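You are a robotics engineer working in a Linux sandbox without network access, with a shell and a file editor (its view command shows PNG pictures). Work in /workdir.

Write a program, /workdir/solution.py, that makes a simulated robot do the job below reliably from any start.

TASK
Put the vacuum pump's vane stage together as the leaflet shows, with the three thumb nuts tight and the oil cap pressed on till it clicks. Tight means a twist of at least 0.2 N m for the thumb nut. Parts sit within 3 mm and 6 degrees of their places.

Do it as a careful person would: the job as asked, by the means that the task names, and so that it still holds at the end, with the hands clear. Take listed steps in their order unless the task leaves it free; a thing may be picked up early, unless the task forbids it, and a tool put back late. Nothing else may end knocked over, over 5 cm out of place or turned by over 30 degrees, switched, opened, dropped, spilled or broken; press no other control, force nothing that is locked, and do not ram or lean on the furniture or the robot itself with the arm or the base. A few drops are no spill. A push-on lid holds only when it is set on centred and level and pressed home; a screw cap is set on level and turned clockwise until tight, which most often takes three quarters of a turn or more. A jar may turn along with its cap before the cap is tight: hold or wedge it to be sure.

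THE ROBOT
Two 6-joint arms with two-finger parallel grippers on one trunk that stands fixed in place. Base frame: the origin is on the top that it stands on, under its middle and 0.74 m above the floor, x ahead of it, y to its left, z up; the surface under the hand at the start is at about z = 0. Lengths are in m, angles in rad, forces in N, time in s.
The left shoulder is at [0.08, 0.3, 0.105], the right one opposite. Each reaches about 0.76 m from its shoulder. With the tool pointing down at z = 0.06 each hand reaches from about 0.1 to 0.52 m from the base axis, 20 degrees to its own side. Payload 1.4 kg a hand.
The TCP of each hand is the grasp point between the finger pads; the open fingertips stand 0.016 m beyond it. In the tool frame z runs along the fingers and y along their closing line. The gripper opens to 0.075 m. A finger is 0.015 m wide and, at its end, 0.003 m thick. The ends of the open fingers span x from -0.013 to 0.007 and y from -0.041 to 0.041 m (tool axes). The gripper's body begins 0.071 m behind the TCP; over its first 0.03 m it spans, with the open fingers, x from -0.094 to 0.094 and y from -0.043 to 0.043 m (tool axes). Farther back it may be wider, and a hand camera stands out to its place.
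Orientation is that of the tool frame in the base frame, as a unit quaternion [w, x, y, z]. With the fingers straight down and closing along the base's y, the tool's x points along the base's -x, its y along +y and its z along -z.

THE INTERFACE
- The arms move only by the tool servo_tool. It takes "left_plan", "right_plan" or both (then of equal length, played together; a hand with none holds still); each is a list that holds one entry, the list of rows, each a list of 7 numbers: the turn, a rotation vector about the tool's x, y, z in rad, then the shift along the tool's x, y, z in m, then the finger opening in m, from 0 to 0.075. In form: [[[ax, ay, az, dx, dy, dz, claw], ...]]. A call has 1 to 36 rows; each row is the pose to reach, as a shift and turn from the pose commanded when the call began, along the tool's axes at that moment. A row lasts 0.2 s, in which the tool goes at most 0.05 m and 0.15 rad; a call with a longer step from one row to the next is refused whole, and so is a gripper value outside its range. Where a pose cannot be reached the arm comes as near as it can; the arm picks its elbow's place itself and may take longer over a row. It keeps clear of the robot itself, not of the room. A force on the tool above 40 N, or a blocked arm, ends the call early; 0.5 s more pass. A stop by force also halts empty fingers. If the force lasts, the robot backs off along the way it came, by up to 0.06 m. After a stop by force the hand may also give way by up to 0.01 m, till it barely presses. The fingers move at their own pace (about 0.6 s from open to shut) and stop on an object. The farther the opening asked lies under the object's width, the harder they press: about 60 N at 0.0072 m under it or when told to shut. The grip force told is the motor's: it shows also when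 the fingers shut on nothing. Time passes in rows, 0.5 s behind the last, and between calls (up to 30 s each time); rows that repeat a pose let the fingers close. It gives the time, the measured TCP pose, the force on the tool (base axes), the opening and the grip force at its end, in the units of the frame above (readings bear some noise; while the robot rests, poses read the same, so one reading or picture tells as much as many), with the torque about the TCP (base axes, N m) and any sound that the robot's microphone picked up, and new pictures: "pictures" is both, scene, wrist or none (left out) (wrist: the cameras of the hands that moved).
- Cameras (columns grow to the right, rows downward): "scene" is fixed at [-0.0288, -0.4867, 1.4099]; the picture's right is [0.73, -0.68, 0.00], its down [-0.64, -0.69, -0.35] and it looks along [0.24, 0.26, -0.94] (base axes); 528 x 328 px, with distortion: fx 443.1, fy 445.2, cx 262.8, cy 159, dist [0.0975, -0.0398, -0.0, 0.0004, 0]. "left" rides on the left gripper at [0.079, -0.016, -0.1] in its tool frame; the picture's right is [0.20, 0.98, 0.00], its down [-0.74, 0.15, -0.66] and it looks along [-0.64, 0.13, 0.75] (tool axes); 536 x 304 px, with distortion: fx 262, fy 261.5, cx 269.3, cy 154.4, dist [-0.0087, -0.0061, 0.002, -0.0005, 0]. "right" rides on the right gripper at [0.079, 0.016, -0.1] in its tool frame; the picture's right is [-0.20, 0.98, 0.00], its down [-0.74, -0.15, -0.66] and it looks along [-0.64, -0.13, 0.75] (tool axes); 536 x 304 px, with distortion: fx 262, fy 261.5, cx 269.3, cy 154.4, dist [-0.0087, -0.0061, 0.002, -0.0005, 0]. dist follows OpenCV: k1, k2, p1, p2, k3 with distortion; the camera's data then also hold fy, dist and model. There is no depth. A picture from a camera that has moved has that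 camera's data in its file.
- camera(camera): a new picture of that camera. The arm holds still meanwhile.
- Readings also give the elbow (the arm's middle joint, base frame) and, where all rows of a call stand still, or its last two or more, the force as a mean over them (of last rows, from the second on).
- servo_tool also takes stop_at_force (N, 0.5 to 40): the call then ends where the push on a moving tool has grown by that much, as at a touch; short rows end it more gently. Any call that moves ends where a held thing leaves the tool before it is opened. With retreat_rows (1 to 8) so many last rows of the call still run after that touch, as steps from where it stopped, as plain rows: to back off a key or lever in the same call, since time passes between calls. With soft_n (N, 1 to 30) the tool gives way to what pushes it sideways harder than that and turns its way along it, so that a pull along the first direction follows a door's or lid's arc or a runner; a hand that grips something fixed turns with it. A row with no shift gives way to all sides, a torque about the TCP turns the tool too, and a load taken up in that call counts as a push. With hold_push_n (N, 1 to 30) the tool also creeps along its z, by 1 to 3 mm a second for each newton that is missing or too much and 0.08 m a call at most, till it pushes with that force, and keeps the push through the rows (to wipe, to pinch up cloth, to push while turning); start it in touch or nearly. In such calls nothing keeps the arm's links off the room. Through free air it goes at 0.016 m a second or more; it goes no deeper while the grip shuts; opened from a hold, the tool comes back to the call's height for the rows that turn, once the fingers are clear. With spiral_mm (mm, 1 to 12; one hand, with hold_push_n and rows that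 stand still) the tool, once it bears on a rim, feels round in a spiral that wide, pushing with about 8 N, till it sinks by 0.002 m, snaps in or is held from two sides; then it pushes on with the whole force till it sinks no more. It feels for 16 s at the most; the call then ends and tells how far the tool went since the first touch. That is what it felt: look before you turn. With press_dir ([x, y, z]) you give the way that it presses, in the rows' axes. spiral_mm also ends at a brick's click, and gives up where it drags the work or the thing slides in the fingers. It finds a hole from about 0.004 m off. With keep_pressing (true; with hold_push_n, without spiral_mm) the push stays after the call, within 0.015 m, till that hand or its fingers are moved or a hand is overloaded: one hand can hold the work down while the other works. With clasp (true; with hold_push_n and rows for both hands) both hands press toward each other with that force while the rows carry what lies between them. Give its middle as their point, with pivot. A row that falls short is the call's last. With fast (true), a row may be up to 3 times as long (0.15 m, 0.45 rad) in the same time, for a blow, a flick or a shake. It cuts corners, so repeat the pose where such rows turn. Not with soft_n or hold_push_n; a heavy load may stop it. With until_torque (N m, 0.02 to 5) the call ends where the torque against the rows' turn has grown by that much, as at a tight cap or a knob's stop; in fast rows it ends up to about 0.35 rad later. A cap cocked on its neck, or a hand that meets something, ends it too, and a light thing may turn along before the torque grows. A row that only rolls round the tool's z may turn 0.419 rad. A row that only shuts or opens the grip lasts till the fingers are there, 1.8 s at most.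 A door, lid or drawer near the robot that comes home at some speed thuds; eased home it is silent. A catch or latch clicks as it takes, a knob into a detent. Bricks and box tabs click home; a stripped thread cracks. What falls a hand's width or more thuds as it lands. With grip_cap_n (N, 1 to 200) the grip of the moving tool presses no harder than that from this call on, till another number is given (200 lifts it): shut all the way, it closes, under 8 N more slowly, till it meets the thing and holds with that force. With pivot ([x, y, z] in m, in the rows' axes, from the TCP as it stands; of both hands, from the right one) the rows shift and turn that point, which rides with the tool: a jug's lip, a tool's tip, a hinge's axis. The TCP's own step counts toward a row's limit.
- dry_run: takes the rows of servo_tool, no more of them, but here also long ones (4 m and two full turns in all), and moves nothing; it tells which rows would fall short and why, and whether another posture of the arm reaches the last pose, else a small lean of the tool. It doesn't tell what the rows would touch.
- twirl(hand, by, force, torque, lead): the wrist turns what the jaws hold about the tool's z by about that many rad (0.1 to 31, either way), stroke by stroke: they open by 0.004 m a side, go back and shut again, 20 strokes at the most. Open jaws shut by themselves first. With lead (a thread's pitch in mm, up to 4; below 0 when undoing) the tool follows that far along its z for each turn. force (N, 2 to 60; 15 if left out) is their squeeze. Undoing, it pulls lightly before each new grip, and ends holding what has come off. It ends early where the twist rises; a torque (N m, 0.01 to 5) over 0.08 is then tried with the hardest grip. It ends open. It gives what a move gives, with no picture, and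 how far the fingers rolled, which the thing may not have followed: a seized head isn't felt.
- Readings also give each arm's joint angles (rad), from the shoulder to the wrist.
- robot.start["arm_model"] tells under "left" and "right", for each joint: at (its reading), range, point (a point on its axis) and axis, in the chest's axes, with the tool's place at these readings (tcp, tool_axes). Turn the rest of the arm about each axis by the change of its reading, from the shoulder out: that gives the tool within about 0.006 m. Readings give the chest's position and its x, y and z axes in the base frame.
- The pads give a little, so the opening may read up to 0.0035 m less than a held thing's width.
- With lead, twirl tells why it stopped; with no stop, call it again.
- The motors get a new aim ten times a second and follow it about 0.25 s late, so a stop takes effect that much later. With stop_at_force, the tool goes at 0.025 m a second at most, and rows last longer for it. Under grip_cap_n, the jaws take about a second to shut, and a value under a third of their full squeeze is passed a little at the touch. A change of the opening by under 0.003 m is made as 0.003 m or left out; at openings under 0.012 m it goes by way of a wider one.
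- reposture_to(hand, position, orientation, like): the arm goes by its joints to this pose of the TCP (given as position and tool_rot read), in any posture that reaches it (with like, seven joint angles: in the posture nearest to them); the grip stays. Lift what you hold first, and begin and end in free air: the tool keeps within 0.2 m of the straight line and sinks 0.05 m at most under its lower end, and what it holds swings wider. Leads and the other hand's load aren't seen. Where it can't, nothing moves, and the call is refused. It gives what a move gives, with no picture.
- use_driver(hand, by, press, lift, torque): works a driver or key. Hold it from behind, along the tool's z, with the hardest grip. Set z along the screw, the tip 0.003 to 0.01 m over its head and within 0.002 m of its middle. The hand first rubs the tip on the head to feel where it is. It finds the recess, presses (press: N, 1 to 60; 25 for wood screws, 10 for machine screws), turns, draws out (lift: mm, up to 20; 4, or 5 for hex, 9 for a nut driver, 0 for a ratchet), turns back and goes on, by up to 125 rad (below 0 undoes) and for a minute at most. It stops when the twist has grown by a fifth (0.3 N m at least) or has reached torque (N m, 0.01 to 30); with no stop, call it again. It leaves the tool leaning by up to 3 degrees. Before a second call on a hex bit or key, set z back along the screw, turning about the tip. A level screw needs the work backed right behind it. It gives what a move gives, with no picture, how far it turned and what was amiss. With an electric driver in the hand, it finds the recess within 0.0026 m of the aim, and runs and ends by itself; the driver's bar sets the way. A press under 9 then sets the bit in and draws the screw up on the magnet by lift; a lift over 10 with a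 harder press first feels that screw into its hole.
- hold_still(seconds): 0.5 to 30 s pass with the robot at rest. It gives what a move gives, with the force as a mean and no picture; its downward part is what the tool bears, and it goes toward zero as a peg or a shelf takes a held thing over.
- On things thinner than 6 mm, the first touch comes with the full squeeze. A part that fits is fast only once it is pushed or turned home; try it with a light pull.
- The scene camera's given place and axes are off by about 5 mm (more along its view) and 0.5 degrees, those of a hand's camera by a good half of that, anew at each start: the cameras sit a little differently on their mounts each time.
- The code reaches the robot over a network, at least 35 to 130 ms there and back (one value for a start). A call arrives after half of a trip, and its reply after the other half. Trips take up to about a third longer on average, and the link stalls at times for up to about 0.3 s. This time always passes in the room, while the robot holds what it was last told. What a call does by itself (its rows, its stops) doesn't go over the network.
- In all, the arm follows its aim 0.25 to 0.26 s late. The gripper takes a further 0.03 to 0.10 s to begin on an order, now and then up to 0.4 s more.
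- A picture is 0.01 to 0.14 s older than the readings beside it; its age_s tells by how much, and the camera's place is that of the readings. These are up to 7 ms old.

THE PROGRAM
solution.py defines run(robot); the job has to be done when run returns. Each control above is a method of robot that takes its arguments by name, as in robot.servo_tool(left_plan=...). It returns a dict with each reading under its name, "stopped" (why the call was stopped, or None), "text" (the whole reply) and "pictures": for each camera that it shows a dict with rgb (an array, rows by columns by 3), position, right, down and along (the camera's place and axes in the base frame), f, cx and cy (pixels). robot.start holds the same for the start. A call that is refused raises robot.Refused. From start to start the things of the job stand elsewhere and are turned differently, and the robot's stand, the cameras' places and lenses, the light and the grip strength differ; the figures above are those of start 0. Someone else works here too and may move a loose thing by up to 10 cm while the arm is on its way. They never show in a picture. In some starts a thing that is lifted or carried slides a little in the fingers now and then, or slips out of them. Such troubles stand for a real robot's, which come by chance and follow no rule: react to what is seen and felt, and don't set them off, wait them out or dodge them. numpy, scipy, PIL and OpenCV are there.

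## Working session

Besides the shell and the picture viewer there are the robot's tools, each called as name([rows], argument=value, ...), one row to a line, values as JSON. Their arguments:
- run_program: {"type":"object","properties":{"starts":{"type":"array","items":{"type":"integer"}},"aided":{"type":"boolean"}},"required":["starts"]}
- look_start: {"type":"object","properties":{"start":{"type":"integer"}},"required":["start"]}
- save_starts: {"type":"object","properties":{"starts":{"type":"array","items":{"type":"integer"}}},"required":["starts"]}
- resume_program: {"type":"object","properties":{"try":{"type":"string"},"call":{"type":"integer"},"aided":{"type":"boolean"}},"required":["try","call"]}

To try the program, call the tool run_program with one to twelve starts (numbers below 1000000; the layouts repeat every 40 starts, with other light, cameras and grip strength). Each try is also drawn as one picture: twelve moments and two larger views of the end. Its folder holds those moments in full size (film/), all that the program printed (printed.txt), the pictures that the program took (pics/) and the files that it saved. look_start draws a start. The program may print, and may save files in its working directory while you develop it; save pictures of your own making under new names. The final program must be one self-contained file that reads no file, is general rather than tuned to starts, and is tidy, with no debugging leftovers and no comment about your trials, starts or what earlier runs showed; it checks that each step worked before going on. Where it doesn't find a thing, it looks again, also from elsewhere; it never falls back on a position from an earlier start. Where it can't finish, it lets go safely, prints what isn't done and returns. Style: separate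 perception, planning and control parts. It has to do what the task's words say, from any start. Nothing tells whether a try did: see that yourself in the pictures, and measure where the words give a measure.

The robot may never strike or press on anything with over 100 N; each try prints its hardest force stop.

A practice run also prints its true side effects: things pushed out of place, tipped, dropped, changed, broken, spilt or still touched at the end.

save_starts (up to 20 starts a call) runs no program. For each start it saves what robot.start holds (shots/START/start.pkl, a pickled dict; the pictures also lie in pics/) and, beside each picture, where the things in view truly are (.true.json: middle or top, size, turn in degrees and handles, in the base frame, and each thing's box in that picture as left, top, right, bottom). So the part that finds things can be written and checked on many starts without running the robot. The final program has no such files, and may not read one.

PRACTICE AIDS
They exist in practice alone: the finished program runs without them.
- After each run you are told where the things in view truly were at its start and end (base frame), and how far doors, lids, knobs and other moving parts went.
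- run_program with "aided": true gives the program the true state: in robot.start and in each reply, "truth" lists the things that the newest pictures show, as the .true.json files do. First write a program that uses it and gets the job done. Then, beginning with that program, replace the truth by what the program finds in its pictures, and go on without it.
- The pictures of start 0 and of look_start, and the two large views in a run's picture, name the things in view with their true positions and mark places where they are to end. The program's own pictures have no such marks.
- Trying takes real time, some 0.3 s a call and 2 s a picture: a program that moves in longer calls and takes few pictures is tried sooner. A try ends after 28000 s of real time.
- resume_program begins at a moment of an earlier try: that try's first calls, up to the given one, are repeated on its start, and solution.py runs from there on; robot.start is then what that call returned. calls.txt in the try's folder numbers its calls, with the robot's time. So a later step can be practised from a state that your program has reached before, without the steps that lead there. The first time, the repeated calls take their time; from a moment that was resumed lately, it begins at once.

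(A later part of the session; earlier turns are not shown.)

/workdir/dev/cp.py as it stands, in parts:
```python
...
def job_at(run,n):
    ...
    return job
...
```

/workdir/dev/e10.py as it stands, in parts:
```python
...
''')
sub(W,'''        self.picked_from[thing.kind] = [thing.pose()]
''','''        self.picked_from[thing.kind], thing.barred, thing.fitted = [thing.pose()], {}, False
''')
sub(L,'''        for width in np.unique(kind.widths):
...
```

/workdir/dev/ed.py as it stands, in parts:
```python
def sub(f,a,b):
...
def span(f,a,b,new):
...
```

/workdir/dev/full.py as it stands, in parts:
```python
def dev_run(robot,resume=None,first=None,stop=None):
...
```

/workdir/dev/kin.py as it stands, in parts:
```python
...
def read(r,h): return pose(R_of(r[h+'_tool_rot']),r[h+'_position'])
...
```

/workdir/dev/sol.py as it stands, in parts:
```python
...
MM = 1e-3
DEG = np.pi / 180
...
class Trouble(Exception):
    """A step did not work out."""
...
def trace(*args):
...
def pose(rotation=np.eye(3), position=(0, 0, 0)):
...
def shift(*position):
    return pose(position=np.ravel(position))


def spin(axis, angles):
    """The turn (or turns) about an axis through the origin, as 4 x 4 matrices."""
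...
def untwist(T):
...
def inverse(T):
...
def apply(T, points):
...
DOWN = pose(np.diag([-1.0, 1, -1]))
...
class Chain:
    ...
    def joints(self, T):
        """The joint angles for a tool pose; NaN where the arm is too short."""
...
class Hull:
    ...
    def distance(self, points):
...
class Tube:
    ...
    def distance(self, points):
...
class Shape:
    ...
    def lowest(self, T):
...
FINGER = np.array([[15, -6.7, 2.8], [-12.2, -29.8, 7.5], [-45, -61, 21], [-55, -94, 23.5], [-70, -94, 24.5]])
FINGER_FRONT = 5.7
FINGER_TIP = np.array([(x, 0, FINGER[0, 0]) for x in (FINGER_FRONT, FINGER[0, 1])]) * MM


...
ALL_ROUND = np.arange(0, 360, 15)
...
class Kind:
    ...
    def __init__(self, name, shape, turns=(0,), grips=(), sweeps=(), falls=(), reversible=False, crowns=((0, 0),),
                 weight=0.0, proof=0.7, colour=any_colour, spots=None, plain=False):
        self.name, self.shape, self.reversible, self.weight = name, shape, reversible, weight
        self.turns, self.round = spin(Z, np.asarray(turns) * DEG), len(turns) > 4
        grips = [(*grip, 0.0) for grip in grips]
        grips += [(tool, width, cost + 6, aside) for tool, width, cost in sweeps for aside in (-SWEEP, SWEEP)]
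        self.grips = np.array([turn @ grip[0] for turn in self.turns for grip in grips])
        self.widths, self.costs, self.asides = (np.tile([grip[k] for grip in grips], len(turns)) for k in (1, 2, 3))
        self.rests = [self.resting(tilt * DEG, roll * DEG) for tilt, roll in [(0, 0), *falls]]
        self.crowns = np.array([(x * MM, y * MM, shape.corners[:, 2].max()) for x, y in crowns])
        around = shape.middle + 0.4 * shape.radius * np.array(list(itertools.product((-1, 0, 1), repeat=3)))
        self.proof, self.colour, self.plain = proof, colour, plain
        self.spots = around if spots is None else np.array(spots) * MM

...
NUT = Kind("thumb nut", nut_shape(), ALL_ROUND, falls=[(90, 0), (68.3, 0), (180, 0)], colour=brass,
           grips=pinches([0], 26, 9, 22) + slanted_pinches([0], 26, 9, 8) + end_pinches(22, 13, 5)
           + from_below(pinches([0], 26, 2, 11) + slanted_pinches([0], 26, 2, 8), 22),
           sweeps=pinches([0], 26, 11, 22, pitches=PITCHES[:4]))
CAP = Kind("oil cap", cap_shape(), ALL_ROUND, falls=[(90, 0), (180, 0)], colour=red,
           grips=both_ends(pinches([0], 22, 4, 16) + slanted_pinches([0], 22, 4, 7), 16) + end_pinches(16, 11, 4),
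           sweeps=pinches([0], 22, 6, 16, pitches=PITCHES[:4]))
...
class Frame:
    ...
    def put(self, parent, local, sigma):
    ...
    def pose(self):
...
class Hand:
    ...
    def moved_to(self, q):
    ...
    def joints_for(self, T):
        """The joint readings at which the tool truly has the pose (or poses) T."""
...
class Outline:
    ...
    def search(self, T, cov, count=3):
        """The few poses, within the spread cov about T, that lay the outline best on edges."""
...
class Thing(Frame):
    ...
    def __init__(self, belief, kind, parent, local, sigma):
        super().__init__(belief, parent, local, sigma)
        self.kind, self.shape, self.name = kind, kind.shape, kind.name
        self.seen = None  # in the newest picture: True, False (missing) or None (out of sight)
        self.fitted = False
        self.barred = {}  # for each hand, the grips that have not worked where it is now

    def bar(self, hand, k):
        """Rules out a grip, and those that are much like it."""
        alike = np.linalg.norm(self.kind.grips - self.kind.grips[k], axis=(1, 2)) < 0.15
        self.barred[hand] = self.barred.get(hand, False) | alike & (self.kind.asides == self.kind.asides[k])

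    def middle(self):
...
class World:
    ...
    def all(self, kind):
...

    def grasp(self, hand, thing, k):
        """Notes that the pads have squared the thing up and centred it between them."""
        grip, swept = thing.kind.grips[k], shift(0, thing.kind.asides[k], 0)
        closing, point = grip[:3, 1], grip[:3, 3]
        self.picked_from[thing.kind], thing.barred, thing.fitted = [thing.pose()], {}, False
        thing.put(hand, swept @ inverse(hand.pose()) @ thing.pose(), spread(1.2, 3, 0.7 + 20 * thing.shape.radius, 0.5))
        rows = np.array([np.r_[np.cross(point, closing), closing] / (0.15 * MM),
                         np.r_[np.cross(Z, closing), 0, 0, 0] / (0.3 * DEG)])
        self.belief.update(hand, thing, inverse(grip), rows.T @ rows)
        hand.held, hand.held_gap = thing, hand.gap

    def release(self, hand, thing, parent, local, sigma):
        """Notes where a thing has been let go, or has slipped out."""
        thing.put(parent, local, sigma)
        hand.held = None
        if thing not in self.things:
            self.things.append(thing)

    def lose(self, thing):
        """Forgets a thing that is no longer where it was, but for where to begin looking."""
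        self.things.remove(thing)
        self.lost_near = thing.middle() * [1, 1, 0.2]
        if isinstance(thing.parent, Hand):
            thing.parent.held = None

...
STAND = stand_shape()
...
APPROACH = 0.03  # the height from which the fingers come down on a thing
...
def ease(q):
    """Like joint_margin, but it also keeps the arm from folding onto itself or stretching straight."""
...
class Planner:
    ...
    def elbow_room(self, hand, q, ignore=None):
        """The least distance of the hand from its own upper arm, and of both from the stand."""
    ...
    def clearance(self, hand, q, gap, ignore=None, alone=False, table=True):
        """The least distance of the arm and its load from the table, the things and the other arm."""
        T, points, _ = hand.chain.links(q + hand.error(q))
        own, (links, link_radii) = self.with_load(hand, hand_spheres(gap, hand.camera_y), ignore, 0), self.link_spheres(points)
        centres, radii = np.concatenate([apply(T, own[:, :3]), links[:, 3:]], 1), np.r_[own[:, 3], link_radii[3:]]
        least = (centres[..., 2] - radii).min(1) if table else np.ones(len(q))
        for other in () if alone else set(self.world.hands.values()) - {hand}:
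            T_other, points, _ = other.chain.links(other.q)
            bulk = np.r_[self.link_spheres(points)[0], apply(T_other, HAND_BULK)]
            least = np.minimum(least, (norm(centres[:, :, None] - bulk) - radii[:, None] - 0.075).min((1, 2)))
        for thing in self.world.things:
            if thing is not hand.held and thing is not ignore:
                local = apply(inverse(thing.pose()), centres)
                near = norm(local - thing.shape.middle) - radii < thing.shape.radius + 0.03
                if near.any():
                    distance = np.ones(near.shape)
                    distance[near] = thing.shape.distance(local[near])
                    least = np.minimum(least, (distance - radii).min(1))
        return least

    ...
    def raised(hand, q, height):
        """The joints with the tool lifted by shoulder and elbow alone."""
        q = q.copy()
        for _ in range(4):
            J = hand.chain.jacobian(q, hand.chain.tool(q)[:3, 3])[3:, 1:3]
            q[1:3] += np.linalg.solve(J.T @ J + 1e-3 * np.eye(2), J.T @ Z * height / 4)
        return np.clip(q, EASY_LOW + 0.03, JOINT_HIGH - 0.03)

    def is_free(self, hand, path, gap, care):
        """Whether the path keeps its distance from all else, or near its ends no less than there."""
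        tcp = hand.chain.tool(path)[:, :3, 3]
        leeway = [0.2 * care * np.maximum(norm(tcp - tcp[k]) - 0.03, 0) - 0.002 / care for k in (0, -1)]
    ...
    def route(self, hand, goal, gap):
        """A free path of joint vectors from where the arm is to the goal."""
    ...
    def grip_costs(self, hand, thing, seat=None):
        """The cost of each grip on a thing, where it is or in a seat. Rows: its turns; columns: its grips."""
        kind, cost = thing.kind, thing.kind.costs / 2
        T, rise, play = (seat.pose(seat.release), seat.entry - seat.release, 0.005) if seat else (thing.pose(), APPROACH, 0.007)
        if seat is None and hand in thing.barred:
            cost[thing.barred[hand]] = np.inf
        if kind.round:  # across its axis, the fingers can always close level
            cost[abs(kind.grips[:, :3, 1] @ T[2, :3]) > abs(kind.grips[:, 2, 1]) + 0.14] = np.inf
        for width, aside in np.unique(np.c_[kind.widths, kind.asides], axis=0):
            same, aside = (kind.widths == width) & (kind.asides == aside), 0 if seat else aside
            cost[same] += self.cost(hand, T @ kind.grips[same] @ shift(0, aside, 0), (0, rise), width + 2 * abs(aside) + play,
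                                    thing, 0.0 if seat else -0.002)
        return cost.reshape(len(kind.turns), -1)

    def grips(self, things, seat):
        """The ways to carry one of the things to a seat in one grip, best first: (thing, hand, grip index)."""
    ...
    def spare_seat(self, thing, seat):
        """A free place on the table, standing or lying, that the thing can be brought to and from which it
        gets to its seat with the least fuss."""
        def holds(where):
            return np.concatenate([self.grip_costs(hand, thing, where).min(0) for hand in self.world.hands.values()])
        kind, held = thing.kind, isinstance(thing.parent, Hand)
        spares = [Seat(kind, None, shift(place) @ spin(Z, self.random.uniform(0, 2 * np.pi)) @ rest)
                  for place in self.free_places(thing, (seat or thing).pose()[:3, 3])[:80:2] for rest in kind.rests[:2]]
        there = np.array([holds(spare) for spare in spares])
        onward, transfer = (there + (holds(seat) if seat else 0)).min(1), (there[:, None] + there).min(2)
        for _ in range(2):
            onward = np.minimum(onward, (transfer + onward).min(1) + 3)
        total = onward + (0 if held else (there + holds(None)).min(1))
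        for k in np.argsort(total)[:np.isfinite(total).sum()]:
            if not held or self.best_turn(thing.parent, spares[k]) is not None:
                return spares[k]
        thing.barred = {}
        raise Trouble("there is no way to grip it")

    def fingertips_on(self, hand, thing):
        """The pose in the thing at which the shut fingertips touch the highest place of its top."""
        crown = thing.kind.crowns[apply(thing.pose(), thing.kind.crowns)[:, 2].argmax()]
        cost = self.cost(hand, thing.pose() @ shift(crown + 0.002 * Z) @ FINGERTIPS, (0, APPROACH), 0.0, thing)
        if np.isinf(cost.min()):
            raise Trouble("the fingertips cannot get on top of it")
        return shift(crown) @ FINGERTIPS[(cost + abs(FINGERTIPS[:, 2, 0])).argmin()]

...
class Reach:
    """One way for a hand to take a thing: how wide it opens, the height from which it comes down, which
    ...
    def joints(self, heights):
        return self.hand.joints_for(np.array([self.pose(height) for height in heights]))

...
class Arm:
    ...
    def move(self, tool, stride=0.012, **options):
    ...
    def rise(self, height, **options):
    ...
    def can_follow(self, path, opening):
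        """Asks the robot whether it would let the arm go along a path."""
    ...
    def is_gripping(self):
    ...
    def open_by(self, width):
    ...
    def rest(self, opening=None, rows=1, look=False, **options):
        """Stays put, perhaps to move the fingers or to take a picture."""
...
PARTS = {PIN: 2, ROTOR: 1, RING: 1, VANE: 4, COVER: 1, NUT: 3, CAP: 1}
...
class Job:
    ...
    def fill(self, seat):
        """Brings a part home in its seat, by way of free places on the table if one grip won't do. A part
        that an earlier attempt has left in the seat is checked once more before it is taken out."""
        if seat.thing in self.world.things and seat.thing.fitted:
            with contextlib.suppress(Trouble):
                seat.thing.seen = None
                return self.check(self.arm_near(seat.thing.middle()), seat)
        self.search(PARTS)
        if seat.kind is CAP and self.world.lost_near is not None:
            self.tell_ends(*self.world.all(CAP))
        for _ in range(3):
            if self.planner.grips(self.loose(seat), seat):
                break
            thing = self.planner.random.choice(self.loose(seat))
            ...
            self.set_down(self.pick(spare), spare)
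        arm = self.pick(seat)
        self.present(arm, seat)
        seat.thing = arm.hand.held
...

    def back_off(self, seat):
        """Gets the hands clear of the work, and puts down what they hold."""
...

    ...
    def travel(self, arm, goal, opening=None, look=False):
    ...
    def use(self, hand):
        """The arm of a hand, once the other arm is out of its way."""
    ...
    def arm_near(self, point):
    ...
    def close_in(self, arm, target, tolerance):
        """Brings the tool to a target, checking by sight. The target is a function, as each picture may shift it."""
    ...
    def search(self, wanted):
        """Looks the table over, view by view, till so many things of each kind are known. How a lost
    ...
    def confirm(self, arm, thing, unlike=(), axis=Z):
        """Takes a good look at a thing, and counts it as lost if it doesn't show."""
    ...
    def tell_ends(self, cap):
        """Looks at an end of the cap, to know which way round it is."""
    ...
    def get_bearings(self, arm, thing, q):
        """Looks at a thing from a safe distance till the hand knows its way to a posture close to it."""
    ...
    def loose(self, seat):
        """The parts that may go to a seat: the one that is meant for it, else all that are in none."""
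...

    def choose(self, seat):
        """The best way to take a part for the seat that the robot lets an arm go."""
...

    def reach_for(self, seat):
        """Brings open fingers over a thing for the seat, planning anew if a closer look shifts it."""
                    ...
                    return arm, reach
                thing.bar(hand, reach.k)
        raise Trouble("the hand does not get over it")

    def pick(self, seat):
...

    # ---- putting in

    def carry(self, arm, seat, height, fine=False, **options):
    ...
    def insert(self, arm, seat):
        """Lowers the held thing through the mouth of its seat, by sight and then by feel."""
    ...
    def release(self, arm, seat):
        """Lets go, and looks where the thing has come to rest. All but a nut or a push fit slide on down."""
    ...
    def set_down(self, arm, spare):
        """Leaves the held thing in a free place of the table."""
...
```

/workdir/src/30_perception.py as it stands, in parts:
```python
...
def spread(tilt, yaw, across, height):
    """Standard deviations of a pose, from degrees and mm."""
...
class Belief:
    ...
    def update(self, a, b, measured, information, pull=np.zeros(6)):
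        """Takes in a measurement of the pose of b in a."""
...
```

```bash
cd /workdir && cat tmp/g3.py build.py dev/harness.py dev/full.py dev/cp.py dev/ed.py; ls dev runs | head -80
```

```text
import sys; sys.path.insert(0,'/workdir/dev')
from cp import *
def study(run,n,put=None):
    job=job_at(run,n); w=job.world; p=job.planner
    t=min([t for t in w.all(NUT) if not t.fitted],key=lambda t:t.middle()[0])
    if put is not None: t.put(None,put,np.zeros(6))
    print(run,t.middle()*1e3); c=t.middle()
    yaw,pitch,side,roll=np.array(list(itertools.product(range(0,360,5),range(-45,66,5),(-1,0,1),(0,-4,4,-8,8)))).T.astype(float)
    R=spin(Z,yaw*DEG); tools=R@spin(X,roll*DEG)@spin(Y,-pitch*DEG)@DOWN
    skin=apply(t.pose(),t.shape.skin); half=abs((skin-c)@R[:,:3,1].T).max(0)
    tip=FINGER_TIP.mean(0)+side[:,None]*.0375*Y
    tools[:,:3,3]=np.r_[c[:2],skin[:,2].max()-.006]+R[:,:3,1]*(side*(half+.003))[:,None]-np.einsum('nij,nj->ni',tools[:,:3,:3],tip)
    for h in w.hands.values():
        q=h.joints_for(tools); q2=h.joints_for(shift(0,0,.02)@tools); ok=(np.minimum(ease(q),ease(q2))>.04)
        e=np.full(len(q),-1.); r=e.copy()
        for ch in np.array_split(np.flatnonzero(ok),20):
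            if len(ch): e[ch]=np.minimum(p.elbow_room(h,q[ch],t),p.elbow_room(h,q2[ch],t)); r[ch]=p.clearance(h,q[ch],.075,t,alone=True)
        e[r<0.001]=-1
        for sel,nm in ((roll==0,'level'),(roll<99,'all')):
            k=np.argmax(np.where(sel,e,-2)); print('  ',h.name,nm,'elbow',round(e[k]*1e3,1),'room',round(r[k]*1e3),'ease',ease(q[k]).round(2),'yaw,pitch,side,roll',yaw[k],pitch[k],side[k],roll[k],'n>5',(e[sel]>0.005).sum())
study('36:63',672); study('31:23',490); study('31:34',384)
study('36:58',999,shift(.0587,.0154,0)@spin(Z,-19*DEG)@NUT.rests[1])
import glob,sys
src=[open(f).read().rstrip()+'\n' for f in sorted(glob.glob('/workdir/src/*.py'))]
code='\n\n'.join(src)
open('/workdir/dev/sol.py','w').write(code)
if len(sys.argv)>1:
    if sys.argv[1]=='clean': open('/workdir/solution.py','w').write(code)
    else: open('/workdir/solution.py','w').write(code+'\n\n'+''.join(open('/workdir/dev/'+f+'.py').read()+'\n' for f in ['harness']+sys.argv[1:] if f!='dev'))
import pickle as _pk, time as _time, traceback as _tb
np.set_printoptions(precision=2,suppress=True,linewidth=200)
class _Log:
    def __init__(s,name): s.f=open(name,'wb')
    def append(s,x): _pk.dump(x,s.f); s.f.flush()
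LOG=_Log('calls.pkl'); EV=_Log('events.pkl'); _out=open('trace.txt','w'); NCALL=[0]
def say(*a):
    print(f'[{NCALL[0]}]',*a,file=_out,flush=True)
def trace(what,*a):
    if what=='sight':
        hand,thing,fit,T,cov=a
        if fit is not None:
            d=untwist(inverse(T)@fit.T)
            say(f'     see {thing.name[:9]:9s} sup {fit.support:.2f} len {fit.length:4.0f} chi {fit.surprise(T,cov):5.1f}',np.r_[d[:3]/DEG,d[3:]/MM].round(1))
            EV.append(dict(ev='sight',n=NCALL[0],hand=hand.name,name=thing.name,prior=T,fit=fit.T,info=fit.information,support=fit.support,length=fit.length,q=hand.q,gap=hand.gap,load=hand.held.kind.weight if hand.held else 0,
                held=thing.parent is hand,idx=thing.slot[0],blockers=[(getattr(next((k for k in KINDS_() if k.shape is s),None),'name',None),P) for s,P in W[0].blockers(hand,thing)]))
    elif what=='follow':
        arm,start,marks,aims,learn=a
        EV.append(dict(ev='follow',n=NCALL[0],hand=arm.name,start=start,marks=marks,aims=aims,end=arm.hand.q,load=arm.hand.held.kind.weight if arm.hand.held else 0,learn=learn))
    else: say(what,*a)
def KINDS_(): return [v for v in globals().values() if isinstance(v,Kind)]
W=[None]
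class Logged:
    def __init__(s,robot): s.robot=robot; s.start=robot.start; s.Refused=robot.Refused; LOG.append(('start',{'n0':0},robot.start))
    def __getattr__(s,name):
        def call(**k):
            t=_time.time()
            try: r=getattr(s.robot,name)(**k)
            except s.robot.Refused as e:
                LOG.append((name,k,str(e))); NCALL[0]+=1; say('REFUSED',name,e); raise
            LOG.append((name,k,r)); NCALL[0]+=1
            if name=='dry_run': say('  dry',r['text'][:130]); NCALL[0]-=0; return r
            h=k.get('hand') or ('left' if 'left_plan' in k else 'right')
            known=('stopped','text','time_s','pictures','truth','chest position','chest axes')
            extra={a:b for a,b in r.items() if a not in known and not a.startswith(('left_','right_')) and 'joints allow' not in a}
            say(f"  {name} {h} rows {len(k.get(h+'_plan',[[]])[0])} t {r.get('time_s')} gap {r.get(h+'_finger_gap')} F {r.get(h+'_ft_force')} M {r.get(h+'_ft_torque')}",r.get('stopped') or '',extra or '')
            return r
        return call
def dump(): pass
def checkpoint(job):
    arms=list(job.arms.values()); keep=[(a.robot,a.reply) for a in arms]
    for a in arms: a.robot=None; a.reply=None
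    pic=job.world.picture; job.world.picture=None
    class P(_pk.Pickler):
        def persistent_id(s,o):
            for n,v in globals().items():
                if isinstance(v,Kind) and (o is v or o is v.shape): return n+('' if o is v else '.shape')
                if isinstance(v,type) and o is v: return n
    P(open(f'cp{NCALL[0]}.pkl','wb')).dump(job)
    for a,(x,y) in zip(arms,keep): a.robot=x; a.reply=y
    job.world.picture=pic; say('CHECKPOINT')
def restore(path,robot):
    class U(_pk.Unpickler):
        def persistent_load(s,n): return eval(n)
    job=U(open(path,'rb')).load(); W[0]=job.world
    for a in job.arms.values(): a.robot=robot; a.reply=robot.start
    NCALL[0]=int(path.split('cp')[-1].split('.')[0]); open('n0','w').write(str(NCALL[0])); return job
def tru(arm,name=None):
    return [(t['name'][-5:],[round(c*1e3) for c in t['centre']],t['yaw'],t['tilt']) for t in arm.reply.get('truth',[]) if (t['name'].endswith(name) if name else abs(t['centre'][0]-.3)<.06 and t['centre'][2]>.05)]

def dev_run(robot,resume=None,first=None):
    robot=Logged(robot)
    job=restore(resume,robot) if resume else Job(robot); W[0]=job.world
    try:
        if resume:
            job.world.lost_near=getattr(job.world,'lost_near',None)
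            for h in job.world.hands.values(): h.held_gap=getattr(h,'held_gap',0)
            if not hasattr(job,'to_do'): job.to_do={k:n-sum(t.fitted for t in job.world.all(k)) for k,n in PARTS.items()}
        else: job.survey(); checkpoint(job)
        if first: first(job)
        skip={k:PARTS[k]-n for k,n in job.to_do.items()}
        for seat in job.seats():
            if skip[seat.kind]: skip[seat.kind]-=1; continue
            job.complete(seat); say('DONE',seat.kind.name);  checkpoint(job); dump()
    except Exception: say(_tb.format_exc()); print(_tb.format_exc()[-150:])
    try:
        job.finish()
        if 'truth' in robot.start: robot.camera(camera='scene')
    except Exception: say(_tb.format_exc()); print(_tb.format_exc()[-150:])
    dump()
def dev_run(robot,resume=None,first=None,stop=None):
    robot=Logged(robot)
    job=restore(resume,robot) if resume else Job(robot); W[0]=job.world
    try:
        if not resume: job.log=[]; job.persist('table',job.survey); checkpoint(job)
        if first: first(job)
        for k,seat in enumerate(job.seats()):
            if k<len(job.log): seat.__dict__.update(job.log[k].__dict__); continue
            if stop and stop(job,seat): break
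            job.complete(seat); job.log.append(seat); say('DONE',seat.kind.name);  checkpoint(job)
    except Exception: say(_tb.format_exc()); print(_tb.format_exc()[-150:])
    try:
        job.finish()
        if 'truth' in robot.start: robot.camera(camera='scene')
    except Exception: say(_tb.format_exc()); print(_tb.format_exc()[-150:])
run=dev_run
import sys,glob,pickle; sys.path.insert(0,'/workdir/dev')
from view import *
def job_at(run,n):
    r,_,st=str(run).partition(':'); d=glob.glob(f'/workdir/runs/{int(r):03d}_start{st or "*"}')[0]
    ns=[int(f.split('cp')[-1][:-4]) for f in glob.glob(d+'/cp*.pkl')]; n=max(k for k in ns if k<=n)
    class U(pickle.Unpickler):
        def persistent_load(s,n): return eval('sol.'+n)
    job=U(open(f'{d}/cp{n}.pkl','rb')).load()
    for h in job.world.hands.values(): h.camera_y=-.0164*h.chain.side
    return job
np.set_printoptions(precision=2,suppress=True,linewidth=200)
def sub(f,a,b):
    f='/workdir/'+f; s=open(f).read(); assert s.count(a)==1,(f,a,s.count(a)); open(f,'w').write(s.replace(a,b))
def span(f,a,b,new):
    f='/workdir/'+f; s=open(f).read(); i=s.index(a); j=s.index(b,i) if b else len(s); open(f,'w').write(s[:i]+new+s[j:])
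G,S,K,P,W,L,C,J=['src/'+n+'.py' for n in ('10_geometry','20_shapes','25_kinds','30_perception','35_world','50_planning','60_control','70_job')]
dev:
__pycache__
cp.py
dpin.py
drep
drop.py
e1.py
e10.py
e11.py
e2.py
e3.py
e4.py
e5.py
e6.py
e7.py
e8.py
e9.py
ed.py
edge.py
full.py
harness.py
kin.py
layouts.py
ld.py
mo.py
plot.py
probe.py
rep
res.py
sim.py
sm
sol.py
tr
truth.py
view.py

runs:
003_start1
004_start2
005_start2
006_start2
007_start2
008_start5
009_start5
010_start5
011_start5
012_start5
013_start5
014_start0
014_start11
014_start12
014_start18
014_start23
014_start26
014_start28
014_start32
014_start34
014_start39
014_start4
014_start7
015_start1
015_start14
015_start18
015_start23
015_start27
015_start34
015_start6
015_start9
016_start18
016_start19
016_start5
017_start11
017_start19
017_start2
017_start26
017_start5
017_start7
018_start18
018_start19
018_start5
```

```bash
cd /workdir && rm -rf src_bak6 && cp -r src src_bak6 && cat > tmp/e_draw.py <<'EOF'
import sys; sys.path.insert(0,'/workdir/dev')
from ed import *
sub(G,'''    return pose(position=np.ravel(position))
''','''    """The shift by x, y, z, by a vector, or by each of a stack of vectors."""
    v = np.asarray(position[0] if len(position) == 1 else position, float)
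    T = np.tile(np.eye(4), v.shape[:-1] + (1, 1))
    T[..., :3, 3] = v
    return T
''')
sub(K,'cost + 6, aside','cost + 3, aside')
sub(W,'''        self.barred = {}  # for each hand, the grips that have not worked where it is now
''','''        self.barred = {}  # for each hand, the grips that have not worked where it is now
        self.misses = 0  # how often the fingers have come down on it there in vain

    def can_be_dragged(self):
        return self.parent is None and self.shape.radius < 0.04 and self.shape.lowest(self.pose()) < 0.003
''')
sub(W,'''        self.picked_from[thing.kind], thing.barred, thing.fitted = [thing.pose()], {}, False
''','''        self.picked_from[thing.kind] = [thing.pose()]
        thing.barred, thing.misses, thing.fitted = {}, 0, False
''')
sub(L,'''            cost[thing.barred[hand]] = np.inf
''','''            cost[thing.barred[hand]] = np.inf
        if seat is None and thing.misses >= 3 and thing.can_be_dragged():
            cost[:] = np.inf
''')
sub(L,'''        thing.barred = {}
        raise Trouble("there is no way to grip it")
''','''        thing.barred, thing.misses = {}, 0
        raise Trouble("there is no way to grip it")

    def rough_grips(self, thing):
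        """Tool poses, from the middle of a thing in a tight spot, at which the wide open fingers only just
        get round its top, best first: (hand, pose). One finger may be close to it and the other far off."""
        yaw, pitch, roll, side = np.array(list(itertools.product(range(0, 360, 10), range(-45, 66, 10), (-8, 0, 8), (-1, 0, 1)))).T
        tools, across = spin(Z, yaw * DEG) @ spin(X, roll * DEG) @ spin(Y, -pitch * DEG) @ DOWN, spin(Z, yaw * DEG)[:, :3, 1]
        skin = apply(thing.pose(), thing.shape.skin) - thing.middle()
        beside = across * (side * (abs(skin @ across.T).max(0) + 0.004))[:, None]
        height = max(skin[:, 2].max() - 0.007, skin[:, 2].min() + 0.002)
        tools = shift(beside + height * Z) @ tools @ shift(-FINGER_TIP.mean(0) - np.outer(side, Y) * WIDE_OPEN / 2)
        hands = list(self.world.hands.values())
        cost = np.array([self.cost(hand, shift(thing.middle()) @ tools, (0, APPROACH), WIDE_OPEN, thing, 0.0) for hand in hands])
        best = np.argsort(cost + self.random.uniform(0, 0.3, cost.shape), axis=None)[:min(30, np.isfinite(cost).sum())]
        return [(hands[h], tools[k]) for h, k in zip(*np.unravel_index(best, cost.shape))]

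    def way_out(self, hand, thing):
        """The tool pose to which a thing between the fingertips is best dragged, for the room it gets."""
        steps = shift(np.multiply.outer([0.015, 0.03, 0.045, 0.06], spin(Z, ALL_ROUND * DEG)[:, :3, 0]).reshape(-1, 3))
        tools = steps @ hand.pose()
        q, places = np.nan_to_num(hand.joints_for(tools)), apply(tools, FINGER_TIP).mean(1)
        room = np.min([self.elbow_room(hand, q), self.clearance(hand, q, hand.gap, thing, table=False),
                       self.world.distance(places, but=thing) - thing.shape.radius, ease(q) - 0.03], axis=0)
        least_on_the_way = np.minimum.accumulate(room.reshape(4, -1)).ravel()
        return tools[(room + 5 * np.minimum(least_on_the_way, 0.005)).argmax()]
''')
sub(S,'FINGER_FRONT = 5.7\n','FINGER_FRONT = 5.7\nWIDE_OPEN = 0.075\n')
for f in (L,C,J):
    p='/workdir/'+f; s=open(p).read()
    import re
    lines=s.split('\n')
    for i,l in enumerate(lines):
        if '0.075' in l and 'radii[:, None] - 0.075' not in l: lines[i]=l.replace('0.075','WIDE_OPEN')
    open(p,'w').write('\n'.join(lines))
span(J,'''        self.search(PARTS)
        if seat.kind is CAP''','''        arm = self.pick(seat)
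''','''        for _ in range(4):
            self.search(PARTS)
            if seat.kind is CAP and self.world.lost_near is not None:
                self.tell_ends(*self.world.all(CAP))
            if self.planner.grips(self.loose(seat), seat):
                break
            self.rearrange(self.planner.random.choice(self.loose(seat)), seat)
''')
sub(J,'''    def back_off(self, seat):''','''    def rearrange(self, thing, seat):
        """Puts a thing where, or so that, it is easier to take to its seat."""
        self.confirm(self.arm_near(thing.middle()), thing)
        try:
            spare = self.planner.spare_seat(thing, seat)
        except Trouble:
            return self.draw_out(thing)
        spare.thing = thing
        self.set_down(self.pick(spare), spare)

    def back_off(self, seat):''')
span(J,'''    def choose(self, seat):''','''    def reach_for(self, seat):''','''    def may_go(self, arm, way_down, opening):
        """Whether there is a free route to a way down, and the robot lets the arm go along both."""
        with contextlib.suppress(Trouble):
            return arm.can_follow(np.r_[self.planner.route(arm.hand, way_down[0], opening), way_down], opening)
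        return False

    def choose(self, seat):
        """The best way to take a part for the seat."""
        for thing, hand, k in self.planner.grips(self.loose(seat), seat):
            reach, arm = Reach(self.planner, thing, hand, k), self.use(hand)
            if self.may_go(arm, reach.joints((reach.height, reach.height / 2, 0, -0.003)), reach.opening):
                return arm, reach
            thing.bar(hand, k)
        raise Trouble("no grip on it is left to try")

''')
sub(J,'''        thing.bar(hand, reach.k)
        if reach.room < 0.008:''','''        thing.bar(hand, reach.k)
        thing.misses += 1
        if reach.room < 0.008:''')
sub(J,'''    # ---- putting in
''','''    def draw_out(self, thing):
        """Nips the top of a thing that no proper grip gets to, and drags it into the open. How it has come
        to rest there is left to a new search."""
        for hand, grip in self.planner.rough_grips(thing) if thing.can_be_dragged() else ():
            arm = self.use(hand)
            way_down = hand.joints_for(shift(thing.middle() + np.outer([APPROACH, APPROACH / 2, 0], Z)) @ grip)
            if self.may_go(arm, way_down, WIDE_OPEN):
                break
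        else:
            raise Trouble("there is no way to grip it")
        trace("draw out", thing.name, hand.name, (thing.middle() / MM).round(), untwist(grip @ DOWN) / np.repeat([DEG, MM], 3))
        self.get_bearings(arm, thing, way_down[-1])
        self.travel(arm, hand.joints_for(shift(thing.middle() + APPROACH * Z) @ grip), WIDE_OPEN, look=True)
        with contextlib.suppress(Trouble):
            self.close_in(arm, lambda: shift(thing.middle() + APPROACH / 2 * Z) @ grip, 3 * MM)
        with contextlib.suppress(Trouble):
            self.close_in(arm, lambda: shift(thing.middle()) @ grip, 2 * MM)
        arm.rest(0.0, rows=5)
        if arm.is_gripping():
            arm.move(self.planner.way_out(hand, thing), learn=False)
        self.world.lose(thing, apply(hand.pose(), FINGER_TIP).mean(0))
        arm.open_by(0.02)
        arm.rise(APPROACH + 0.01, learn=False)

    # ---- putting in
''')
sub(W,'''    def lose(self, thing):''','''    def lose(self, thing, near=None):''')
sub(W,'''        self.lost_near = thing.middle() * [1, 1, 0.2]''','''        self.lost_near = (thing.middle() if near is None else near) * [1, 1, 0.2]''')
sub(L,'''        return self.hand.joints_for(np.array([self.pose(height) for height in heights]))''','''        return self.hand.joints_for(shift(np.outer(heights, Z)) @ self.pose())''')
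EOF
python tmp/e_draw.py && python build.py && grep -n "WIDE_OPEN" src/*.py | cut -c1-150 && cat dev/res.py dev/drop.py && cat > tmp/g4.py <<'EOF'
import sys,time; sys.path.insert(0,'/workdir/dev')
from cp import *
def study(run,n,put=None):
    job=job_at(run,n); w=job.world; p=job.planner
    t=min([t for t in w.all(NUT) if not t.fitted],key=lambda t:t.middle()[0])
    if put is not None: t.put(None,put,np.zeros(6))
    t0=time.time(); gs=p.rough_grips(t)
    print(run,t.middle()*1e3,len(gs),round(time.time()-t0,1),t.can_be_dragged())
    for h,g in gs[:4]:
        T=shift(t.middle())@g; q=h.joints_for(T)[None]
        h.moved_to(q[0]); h.gap=.026
        print('  ',h.name,untwist(g@DOWN)/np.repeat([DEG,MM],3),'elbow',p.elbow_room(h,q,t)*1e3,'room',p.clearance(h,q,.075,t,alone=True)*1e3,ease(q),'out',(p.way_out(h,t)-h.pose())[:3,3]*1e3)
study('36:63',672); study('31:23',490); study('31:34',384)
study('36:58',999,shift(.0587,.0154,0)@spin(Z,-19*DEG)@NUT.rests[1])
EOF
python tmp/g4.py
```

```text
src/20_shapes.py:243:WIDE_OPEN = 0.075
src/50_planning.py:215:        tools = shift(beside + height * Z) @ tools @ shift(-FINGER_TIP.mean(0) - np.outer(side, Y) * WIDE_OPEN / 2)
src/50_planning.py:217:        cost = np.array([self.cost(hand, shift(thing.middle()) @ tools, (0, APPROACH), WIDE_OPEN, thing, 0.0) for hand in hands
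src/50_planning.py:246:        cost = self.cost(hand, tools, (0,), WIDE_OPEN, None, 0.035) + 80 * farther
src/50_planning.py:281:        gaps = np.minimum(thing.kind.widths[k] + 2 * (abs(thing.kind.asides[k]) + plays), WIDE_OPEN)
src/60_control.py:57:        self.lag, self.command, self.opening, self.clicked = Lag(hand), None, WIDE_OPEN, False
src/60_control.py:214:        self.rest(min(self.hand.gap + width, WIDE_OPEN), rows=3)
src/70_job.py:204:        return self.look_at(arm, thing.middle(), distance + 0.6 * thing.shape.radius, unlike, WIDE_OPEN, axis) and thing.seen
src/70_job.py:296:            if self.may_go(arm, way_down, WIDE_OPEN):
src/70_job.py:302:        self.travel(arm, hand.joints_for(shift(thing.middle() + APPROACH * Z) @ grip), WIDE_OPEN, look=True)
def run(robot): dev_run(robot,'/workdir/runs/020_start0/cp175.pkl')
DROPS=globals().get('DROPS') or {'dowel pin':(1,),'rotor':(1,),'vane':(1,),'end cover':(1,),'thumb nut':(1,),'oil cap':(1,)}
_rng=np.random.default_rng(int(_time.time()*1e3)%2**31); _count={}; _due=[None]; _armed=[False]
_grasp,_send,_complete=World.grasp,Arm.send,Job.complete
def complete(self,seat):
    n=seat.kind.name; _count[n]=_count.get(n,0)+1; _armed[0]=_count[n] in DROPS.get(n,()); _complete(self,seat)
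def grasp(self,hand,thing,k):
    _grasp(self,hand,thing,k)
    _due[0]=[int(_rng.integers(0,7)),1] if _armed[0] else None; _armed[0]=False
def send(self,aims,look=False,openings=None,**o):
    if _due[0] and self.hand.held is not None and openings is None:
        if _due[0][1]: _due[0][1]-=1
        else:
            n=min(_due[0][0],len(aims)-1); _due[0]=None; name=self.hand.held.name
            a=np.r_[aims[:n+2],[aims[min(n+1,len(aims)-1)]]*5]; op=np.zeros(len(a)); op[n:n+3]=self.hand.gap+0.01
            say('FORCED DROP',name,n,self.hand.chain.tool(aims[n])[:3,3]*1e3)
            try: return _send(self,a,look,op,**o)
            finally:
                r=self.robot.camera(camera='scene'); say('TRUTH',[(t['centre'],t['tilt'],t['yaw']) for t in r.get('truth',[]) if t['name'].endswith(name) and (t['tilt'] or name[0] not in 'dv')])
    return _send(self,aims,look,openings,**o)
World.grasp,Arm.send,Job.complete=grasp,send,complete
36:63 [ 112.4  -332.38   11.04] 30 0.2 True
   right [ -0.91  17.5  -50.67  19.21  11.68  13.26] elbow [10.93] room [2.42] [0.27] out [30.   51.96  0.  ]
   right [  0.63  17.77 -60.59  21.28   8.36  13.26] elbow [7.11] room [2.76] [0.27] out [ 11.65 -43.47   0.  ]
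   right [  3.53  26.84 -50.85  20.72   9.7   12.45] elbow [11.03] room [1.73] [0.43] out [30.   51.96  0.  ]
   right [  1.16  26.73 -41.03  18.69  13.11  12.45] elbow [7.98] room [1.71] [0.43] out [30.   51.96  0.  ]
31:23 [ 112.53 -332.26   11.  ] 30 0.2 True
   right [ -0.91  17.5  -50.67  19.21  11.68  13.26] elbow [11.6] room [2.77] [0.27] out [30.   51.96  0.  ]
   right [  0.63  17.77 -60.59  21.28   8.36  13.26] elbow [7.51] room [2.73] [0.27] out [ 11.65 -43.47   0.  ]
   right [  3.53  26.84 -50.85  20.72   9.7   12.45] elbow [11.6] room [1.69] [0.43] out [30.   51.96  0.  ]
   right [  1.16  26.73 -41.03  18.69  13.11  12.45] elbow [8.] room [1.68] [0.43] out [30.   51.96  0.  ]
31:34 [ 148.1  -280.03   11.32] 30 0.3 True
   left [ -46.96  -32.37 -124.72   21.38   -3.63   19.44] elbow [16.86] room [4.55] [0.41] out [-22.5   38.97   0.  ]
   left [ -46.7   -26.96 -112.74   23.28   -0.78   14.33] elbow [14.59] room [4.94] [0.39] out [-22.5   38.97   0.  ]
   right [ -7.54   5.68 -10.33   4.66  21.78  13.69] elbow [16.8] room [4.23] [0.2] out [30.  0.  0.]
   left [ -50.5   -23.55 -121.91    7.05    8.4    14.33] elbow [11.69] room [10.12] [0.33] out [-15.   0.   0.]
36:58 [58.7 15.4 13. ] 30 0.5 True
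   right [-3.05 34.91  9.69  8.07  1.42 18.57] elbow [14.96] room [15.29] [0.32] out [12.99 -7.5   0.  ]
   right [ 4.68 35.55 12.12  8.37 -0.3  18.45] elbow [15.38] room [9.88] [0.45] out [ 0. 60.  0.]
   right [  0.    35.     0.     8.19 -18.87  18.57] elbow [14.02] room [15.29] [0.46] out [12.99  7.5   0.  ]
   right [ -7.75  34.94  -2.44   8.19 -16.75  23.67] elbow [14.64] room [15.1] [0.31] out [12.99  7.5   0.  ]
```

```bash
cd /workdir && cat > tmp/e2.py <<'EOF'
import sys; sys.path.insert(0,'/workdir/dev')
from ed import *
span(L,'''        room = np.min([self.elbow_room(hand, q), self.clearance(hand, q, hand.gap''','''    def fingertips_on''','''        around = np.minimum(STAND.distance(places), self.world.distance(places, but=thing)) - thing.shape.radius
        room = np.min([around, self.elbow_room(hand, q), self.clearance(hand, q, hand.gap, thing, table=False), ease(q) - 0.03], axis=0)
        least_on_the_way = np.minimum.accumulate(room.reshape(4, -1)).ravel()
        return tools[(around + 5 * np.minimum(least_on_the_way, 0.008)).argmax()]

''')
EOF
python tmp/e2.py && python build.py && python tmp/g4.py | cut -c1-20,60- && ls runs/036_start63/ runs/036_start58 && dev/tr 36:63 | grep -n "TROUBLE\|DONE\|grip " | tail -32 | cut -c1-150
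```

```text
36:63 [ 112.4  -332.
   right [ -0.91  17[10.93] room [2.42] [0.27] out [ 11.65 -43.47   0.  ]
   right [  0.63  17[7.11] room [2.76] [0.27] out [ 10.61 -10.61   0.  ]
   right [  3.53  26[11.03] room [1.73] [0.43] out [15.53 57.96  0.  ]
   right [  1.16  26[7.98] room [1.71] [0.43] out [15.53 57.96  0.  ]
31:23 [ 112.53 -332.
   right [ -0.91  17[11.6] room [2.77] [0.27] out [ 11.65 -43.47   0.  ]
   right [  0.63  17[7.51] room [2.73] [0.27] out [ 10.61 -10.61   0.  ]
   right [  3.53  26[11.6] room [1.69] [0.43] out [15.53 57.96  0.  ]
   right [  1.16  26[8.] room [1.68] [0.43] out [15.53 57.96  0.  ]
31:34 [ 148.1  -280.
   left [ -46.96  -3lbow [16.86] room [4.55] [0.41] out [-7.5  12.99  0.  ]
   left [ -46.7   -2lbow [14.59] room [4.94] [0.39] out [-7.5  12.99  0.  ]
   right [ -7.54   5[16.8] room [4.23] [0.2] out [15.  0.  0.]
   left [ -50.5   -2lbow [11.69] room [10.12] [0.33] out [11.65 43.47  0.  ]
36:58 [58.7 15.4 13.
   right [-3.05 34.9] room [15.29] [0.32] out [57.96 15.53  0.  ]
   right [ 4.68 35.5] room [9.88] [0.45] out [15.53 57.96  0.  ]
   right [  0.    35[14.02] room [15.29] [0.46] out [60.  0.  0.]
   right [ -7.75  34[14.64] room [15.1] [0.31] out [60.  0.  0.]
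runs/036_start58:
calls.pkl
calls.txt
cp111.pkl
cp143.pkl
cp16.pkl
cp172.pkl
cp185.pkl
cp299.pkl
cp34.pkl
cp418.pkl
cp52.pkl
cp67.pkl
cp84.pkl
cp98.pkl
events.pkl
film
film.png
pics
printed.txt
solution.py
trace.txt

runs/036_start63/:
calls.pkl
calls.txt
cp122.pkl
cp139.pkl
cp154.pkl
cp167.pkl
cp181.pkl
cp195.pkl
cp208.pkl
cp222.pkl
cp410.pkl
cp672.pkl
cp71.pkl
cp97.pkl
events.pkl
film
film.png
pics
printed.txt
solution.py
trace.txt
368:[494] at grip [ 0.29  0.24 -0.5   0.74 -2.12 -0.49]
371:[500] at grip [ 0.29  0.21 -0.49  0.19 -1.31 -0.39]
374:[506] at grip [ 0.08 -0.01 -0.5   0.24 -1.58  0.75]
391:[525] at grip [ 0.45  0.22 -0.49  0.11 -1.81 -0.36]
408:[544] at grip [ 0.19  0.19 -0.39  0.47 -1.48  0.07]
425:[563] at grip [ 0.24  0.26 -0.24  0.45 -1.66  0.61]
442:[582] at grip [ 0.3   0.04 -0.34  0.72 -0.39 -0.18]
445:[588] at grip [ 0.02 -0.03 -0.35  0.23 -1.59  0.29]
448:[594] at grip [ 0.41 -0.01 -0.15  0.31 -0.8   0.03]
465:[613] at grip [ 0.37  0.23 -0.19  0.45 -0.53 -0.39]
483:[633] at grip [ 0.16  0.32 -0.38  1.02 -1.49 -0.54]
501:[653] at grip [ 0.2   0.25 -0.47  0.03 -0.31  0.24]
516:[672] DONE thumb nut
519:[673] grip thumb nut right yaw -60 pitch -30 -30 26 aside 0.019 open 75 room 9 0.03
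521:[674] at grip [ -1.57   1.73   8.61 -12.16  -2.28  29.31]
523:[676] at grip [ 0.19  0.42  1.18 -1.93 -1.39  4.33]
525:[678] at grip [-0.18 -0.39 -0.43  5.06 -3.76 -2.76]
527:[680] at grip [-0.28 -0.33 -0.31  4.97 -3.79 -2.71]
529:[682] at grip [-0.28 -0.33 -0.26  4.93 -3.84 -2.75]
530:[682] TROUBLE the fingers do not get to it
538:[690] TROUBLE no grip on it is left to try
541:[693] TROUBLE there is no way to grip it
548:[699] TROUBLE no grip on it is left to try
550:[700] TROUBLE there is no way to grip it
558:[707] TROUBLE no grip on it is left to try
560:[708] TROUBLE there is no way to grip it
568:[715] TROUBLE no grip on it is left to try
570:[716] TROUBLE there is no way to grip it
578:[723] TROUBLE no grip on it is left to try
580:[724] TROUBLE there is no way to grip it
588:[731] TROUBLE no grip on it is left to try
591:    job.complete(seat); job.log.append(seat); say('DONE',seat.kind.name);  checkpoint(job)
```

```bash
cd /workdir && cat > tmp/e2.py <<'EOF'
import sys; sys.path.insert(0,'/workdir/dev')
from ed import *
span(L,'''    def way_out(self''','''    def fingertips_on''','')
sub(L,'thing.can_be_dragged()','thing.is_small_and_loose()')
sub(W,'''    def can_be_dragged(self):
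        return self.parent is None and self.shape.radius < 0.04 and self.shape.lowest(self.pose()) < 0.003
''','''    def is_small_and_loose(self):
        return self.parent is None and self.shape.radius < 0.04
''')
sub(W,'''    def lose(self, thing, near=None):''','''    def lose(self, thing):''')
sub(W,'''        self.lost_near = (thing.middle() if near is None else near) * [1, 1, 0.2]''','''        self.lost_near = thing.middle() * [1, 1, 0.2]''')
span(W,'''    def grasp(self, hand, thing, k):''','''    def release(self''','''    def nip(self, hand, thing, sigma):
        """Notes that the pads have drawn the thing to their middle and hold it."""
        self.picked_from[thing.kind] = [thing.pose()]
        thing.barred, thing.misses, thing.fitted = {}, 0, False
        aside = apply(inverse(hand.pose()), thing.middle()[None])[0, 1] * thing.is_small_and_loose()
        thing.put(hand, shift(0, -aside, 0) @ inverse(hand.pose()) @ thing.pose(), sigma)
        hand.held, hand.held_gap = thing, hand.gap

    def grasp(self, hand, thing, k):
        """Notes that the pads hold the thing in one of its proper grips, and have squared it up."""
        self.nip(hand, thing, spread(1.2, 3, 0.7 + 20 * thing.shape.radius, 0.5))
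        grip = thing.kind.grips[k]
        closing, point = grip[:3, 1], grip[:3, 3]
        rows = np.array([np.r_[np.cross(point, closing), closing] / (0.15 * MM),
                         np.r_[np.cross(Z, closing), 0, 0, 0] / (0.3 * DEG)])
        self.belief.update(hand, thing, inverse(grip), rows.T @ rows)

''')
span(J,'''    def rearrange(self''','''    def back_off''','''    def rearrange(self, thing, seat):
        """Puts a thing where, or so that, it is easier to take to its seat."""
        self.confirm(self.arm_near(thing.middle()), thing)
        try:
            spare = self.planner.spare_seat(thing, seat)
        except Trouble:
            arm = self.fish_out(thing)
            spare = self.planner.spare_seat(thing, seat)
        else:
            spare.thing = thing
            arm = self.pick(spare)
        self.set_down(arm, spare)

''')
span(J,'''    def draw_out(self''','''    # ---- putting in''','''    def fish_out(self, thing):
        """Lifts a thing that no proper grip gets to, by nipping its top any way that there is room for."""
        for hand, grip in self.planner.rough_grips(thing) if thing.is_small_and_loose() else ():
            arm = self.use(hand)
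            way_down = hand.joints_for(shift(thing.middle() + np.outer([APPROACH, APPROACH / 2, 0], Z)) @ grip)
            if self.may_go(arm, way_down, WIDE_OPEN):
                break
        else:
            raise Trouble("there is no way to grip it")
        trace("fish out", thing.name, hand.name, (thing.middle() / MM).round(), untwist(grip @ DOWN) / np.repeat([DEG, MM], 3))
        self.get_bearings(arm, thing, way_down[-1])
        self.travel(arm, hand.joints_for(shift(thing.middle() + APPROACH * Z) @ grip), WIDE_OPEN, look=True)
        for height in (APPROACH / 2, 0):
            with contextlib.suppress(Trouble):  # near enough may do
                self.close_in(arm, lambda: shift(thing.middle() + height * Z) @ grip, 2 * MM + height / 10)
        arm.rest(0.0, rows=5)
        if not arm.is_gripping():
            raise Trouble("the fingers missed it")
        self.world.nip(hand, thing, spread(5, 10, 3, 2))
        arm.rise(APPROACH, look=True)
        return arm

''')
EOF
python tmp/e2.py && python build.py && sed -n '/def update/,/^    def [a-z]*(self/p;/^class Frame/,/^class Hand/p' src/30_perception.py | head -90
```

```text
    def update(self, a, b, measured, information, pull=np.zeros(6)):
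        """Takes in a measurement of the pose of b in a."""
        total = np.zeros(len(self.cov))
        for _ in range(3):
            T, J = self.relation(a, b)
            gain = self.cov @ J.T @ np.linalg.inv(np.eye(6) + information @ J @ self.cov @ J.T)
            step = gain @ (pull + information @ (untwist(inverse(T) @ measured) + J @ total)) - total
            for member in self.members:
                member.correct(step[member.slot])
            total += step
            if abs(step).max() < 2e-3:
                break
        self.cov -= gain @ information @ J @ self.cov
        self.cov = (self.cov + self.cov.T) / 2


class Frame:
class Frame:
    """An estimated pose, relative to a parent frame or to the base frame."""
    """An estimated pose, relative to a parent frame or to the base frame."""


    def __init__(self, belief, parent=None, local=np.eye(4), sigma=np.zeros(6)):
    def __init__(self, belief, parent=None, local=np.eye(4), sigma=np.zeros(6)):
        self.belief, self.slot = belief, belief.add(self, 6)
        self.belief, self.slot = belief, belief.add(self, 6)
        self.put(parent, local, sigma)
        self.put(parent, local, sigma)


    def put(self, parent, local, sigma):
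    def put(self, parent, local, sigma):
        self.parent, self.local = parent, local
        self.belief.loosen(self.slot, 0.0, keep=0.0)
        self.belief.cov[np.ix_(self.slot, self.slot)] = level(self.pose(), sigma)

    def correct(self, step):
        self.local = self.local @ twist(step)

    def turn_by(self, change):
        """Gives the frame other axes in the same body."""
        cov, A = self.belief.cov, adjoint(inverse(change))
        self.local, cov[self.slot] = self.local @ change, A @ cov[self.slot]
        cov[:, self.slot] = cov[:, self.slot] @ A.T

    def pose(self):
        return self.local if self.parent is None else self.parent.pose() @ self.local

    def jacobian(self):
        J = np.zeros((6, len(self.belief.cov))) if self.parent is None else self.parent.jacobian()
        J[:, self.slot] += adjoint(self.pose())
        return J


class Hand:
```

```bash
cd /workdir && cat > tmp/e2.py <<'EOF'
import sys; sys.path.insert(0,'/workdir/dev')
from ed import *
span(W,'''    def nip(self''','''        rows = np.array([np.r_[np.cross(point''','''    def nip(self, hand, thing, point, sigma):
        """Notes that the pads hold the thing, and have drawn a point of it to their middle."""
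        self.picked_from[thing.kind] = [thing.pose()]
        thing.barred, thing.misses, thing.fitted = {}, 0, False
        local = inverse(hand.pose()) @ thing.pose()
        thing.put(hand, shift(-apply(local, point[None])[0] * Y) @ local, sigma)
        hand.held, hand.held_gap = thing, hand.gap

    def grasp(self, hand, thing, k):
        """Notes that the pads hold the thing in one of its proper grips, and have squared it up."""
        grip = thing.kind.grips[k]
        closing, point = grip[:3, 1], grip[:3, 3]
        self.nip(hand, thing, point, spread(1.2, 3, 0.7 + 20 * thing.shape.radius, 0.5))
''')
sub(J,'self.world.nip(hand, thing, spread(5, 10, 3, 2))','self.world.nip(hand, thing, thing.shape.middle, spread(5, 10, 3, 2))')
EOF
python tmp/e2.py && cat > dev/res.py <<'EOF'
def _first(job):
    for t in job.world.things: t.misses=0
def run(robot): dev_run(robot,'/workdir/runs/036_start63/cp672.pkl',_first)
EOF
python build.py full res && grep -c . runs/036_start63/calls.txt && sed -n '670,674p' runs/036_start63/calls.txt | cut -c1-150
```

```text
732
670 1354.0 s servo_tool
671 1355.0 s reposture_to
672 1357.0 s servo_tool
673 1357.4 s dry_run
674 1363.9 s servo_tool
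```

resume_program(try="036_start63", call=672, aided=true)

```text
start 63: the program ran to its end; ended at 1835 s after 235 calls; force stops 0; side effects: none; picture: runs/037_start63/film.png
truly, at the start (base frame, m): dowel pin middle [0.38, 0.182, 0.021], turned -90.0 degrees; dowel pin middle [0.38, 0.138, 0.021], turned -90.0 degrees; slotted rotor middle [0.224, 0.177, 0.014], turned -79.0 degrees; stator ring middle [0.403, 0.024, 0.014], turned -9.0 degrees; vane middle [0.23, -0.333, 0.018], turned 0.0 degrees; vane middle [0.23, -0.371, 0.018], turned 0.0 degrees; vane middle [0.23, -0.409, 0.018], turned 0.0 degrees; vane middle [0.23, -0.447, 0.018], turned 0.0 degrees; end cover middle [0.406, -0.317, 0.016], turned -75.0 degrees; thumb nut middle [0.14, -0.149, 0.011], turned 159.0 degrees; thumb nut middle [0.131, -0.331, 0.011], turned 91.0 degrees; thumb nut middle [0.378, -0.146, 0.011], turned 47.0 degrees; oil cap middle [0.186, -0.01, 0.008], turned -86.0 degrees; oil can middle [0.66, 0.35, 0.093], turned -75.0 degrees; leaflet middle [0.605, -0.326, 0.133], turned -95.0 degrees
truly, at the end (base frame, m): dowel pin middle [0.323, -0.191, 0.057], turned -76.0 degrees; dowel pin middle [0.323, -0.109, 0.057], turned -2.0 degrees; stator ring middle [0.309, -0.15, 0.066], turned -90.0 degrees; end cover middle [0.295, -0.141, 0.096], turned 30.0 degrees; thumb nut middle [0.347, -0.15, 0.099], turned -97.0 degrees; thumb nut middle [0.277, -0.191, 0.099], turned 117.0 degrees; thumb nut middle [0.277, -0.109, 0.099], turned -11.0 degrees; oil cap middle [0.3, -0.149, 0.11], turned -72.0 degrees; leaflet middle [0.605, -0.326, 0.133], turned -95.0 degrees
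thumb nut: the fingers do not get to it
thumb nut: no grip on it is left to try
The vane stage is together, the nuts are tight and the cap is on.
```

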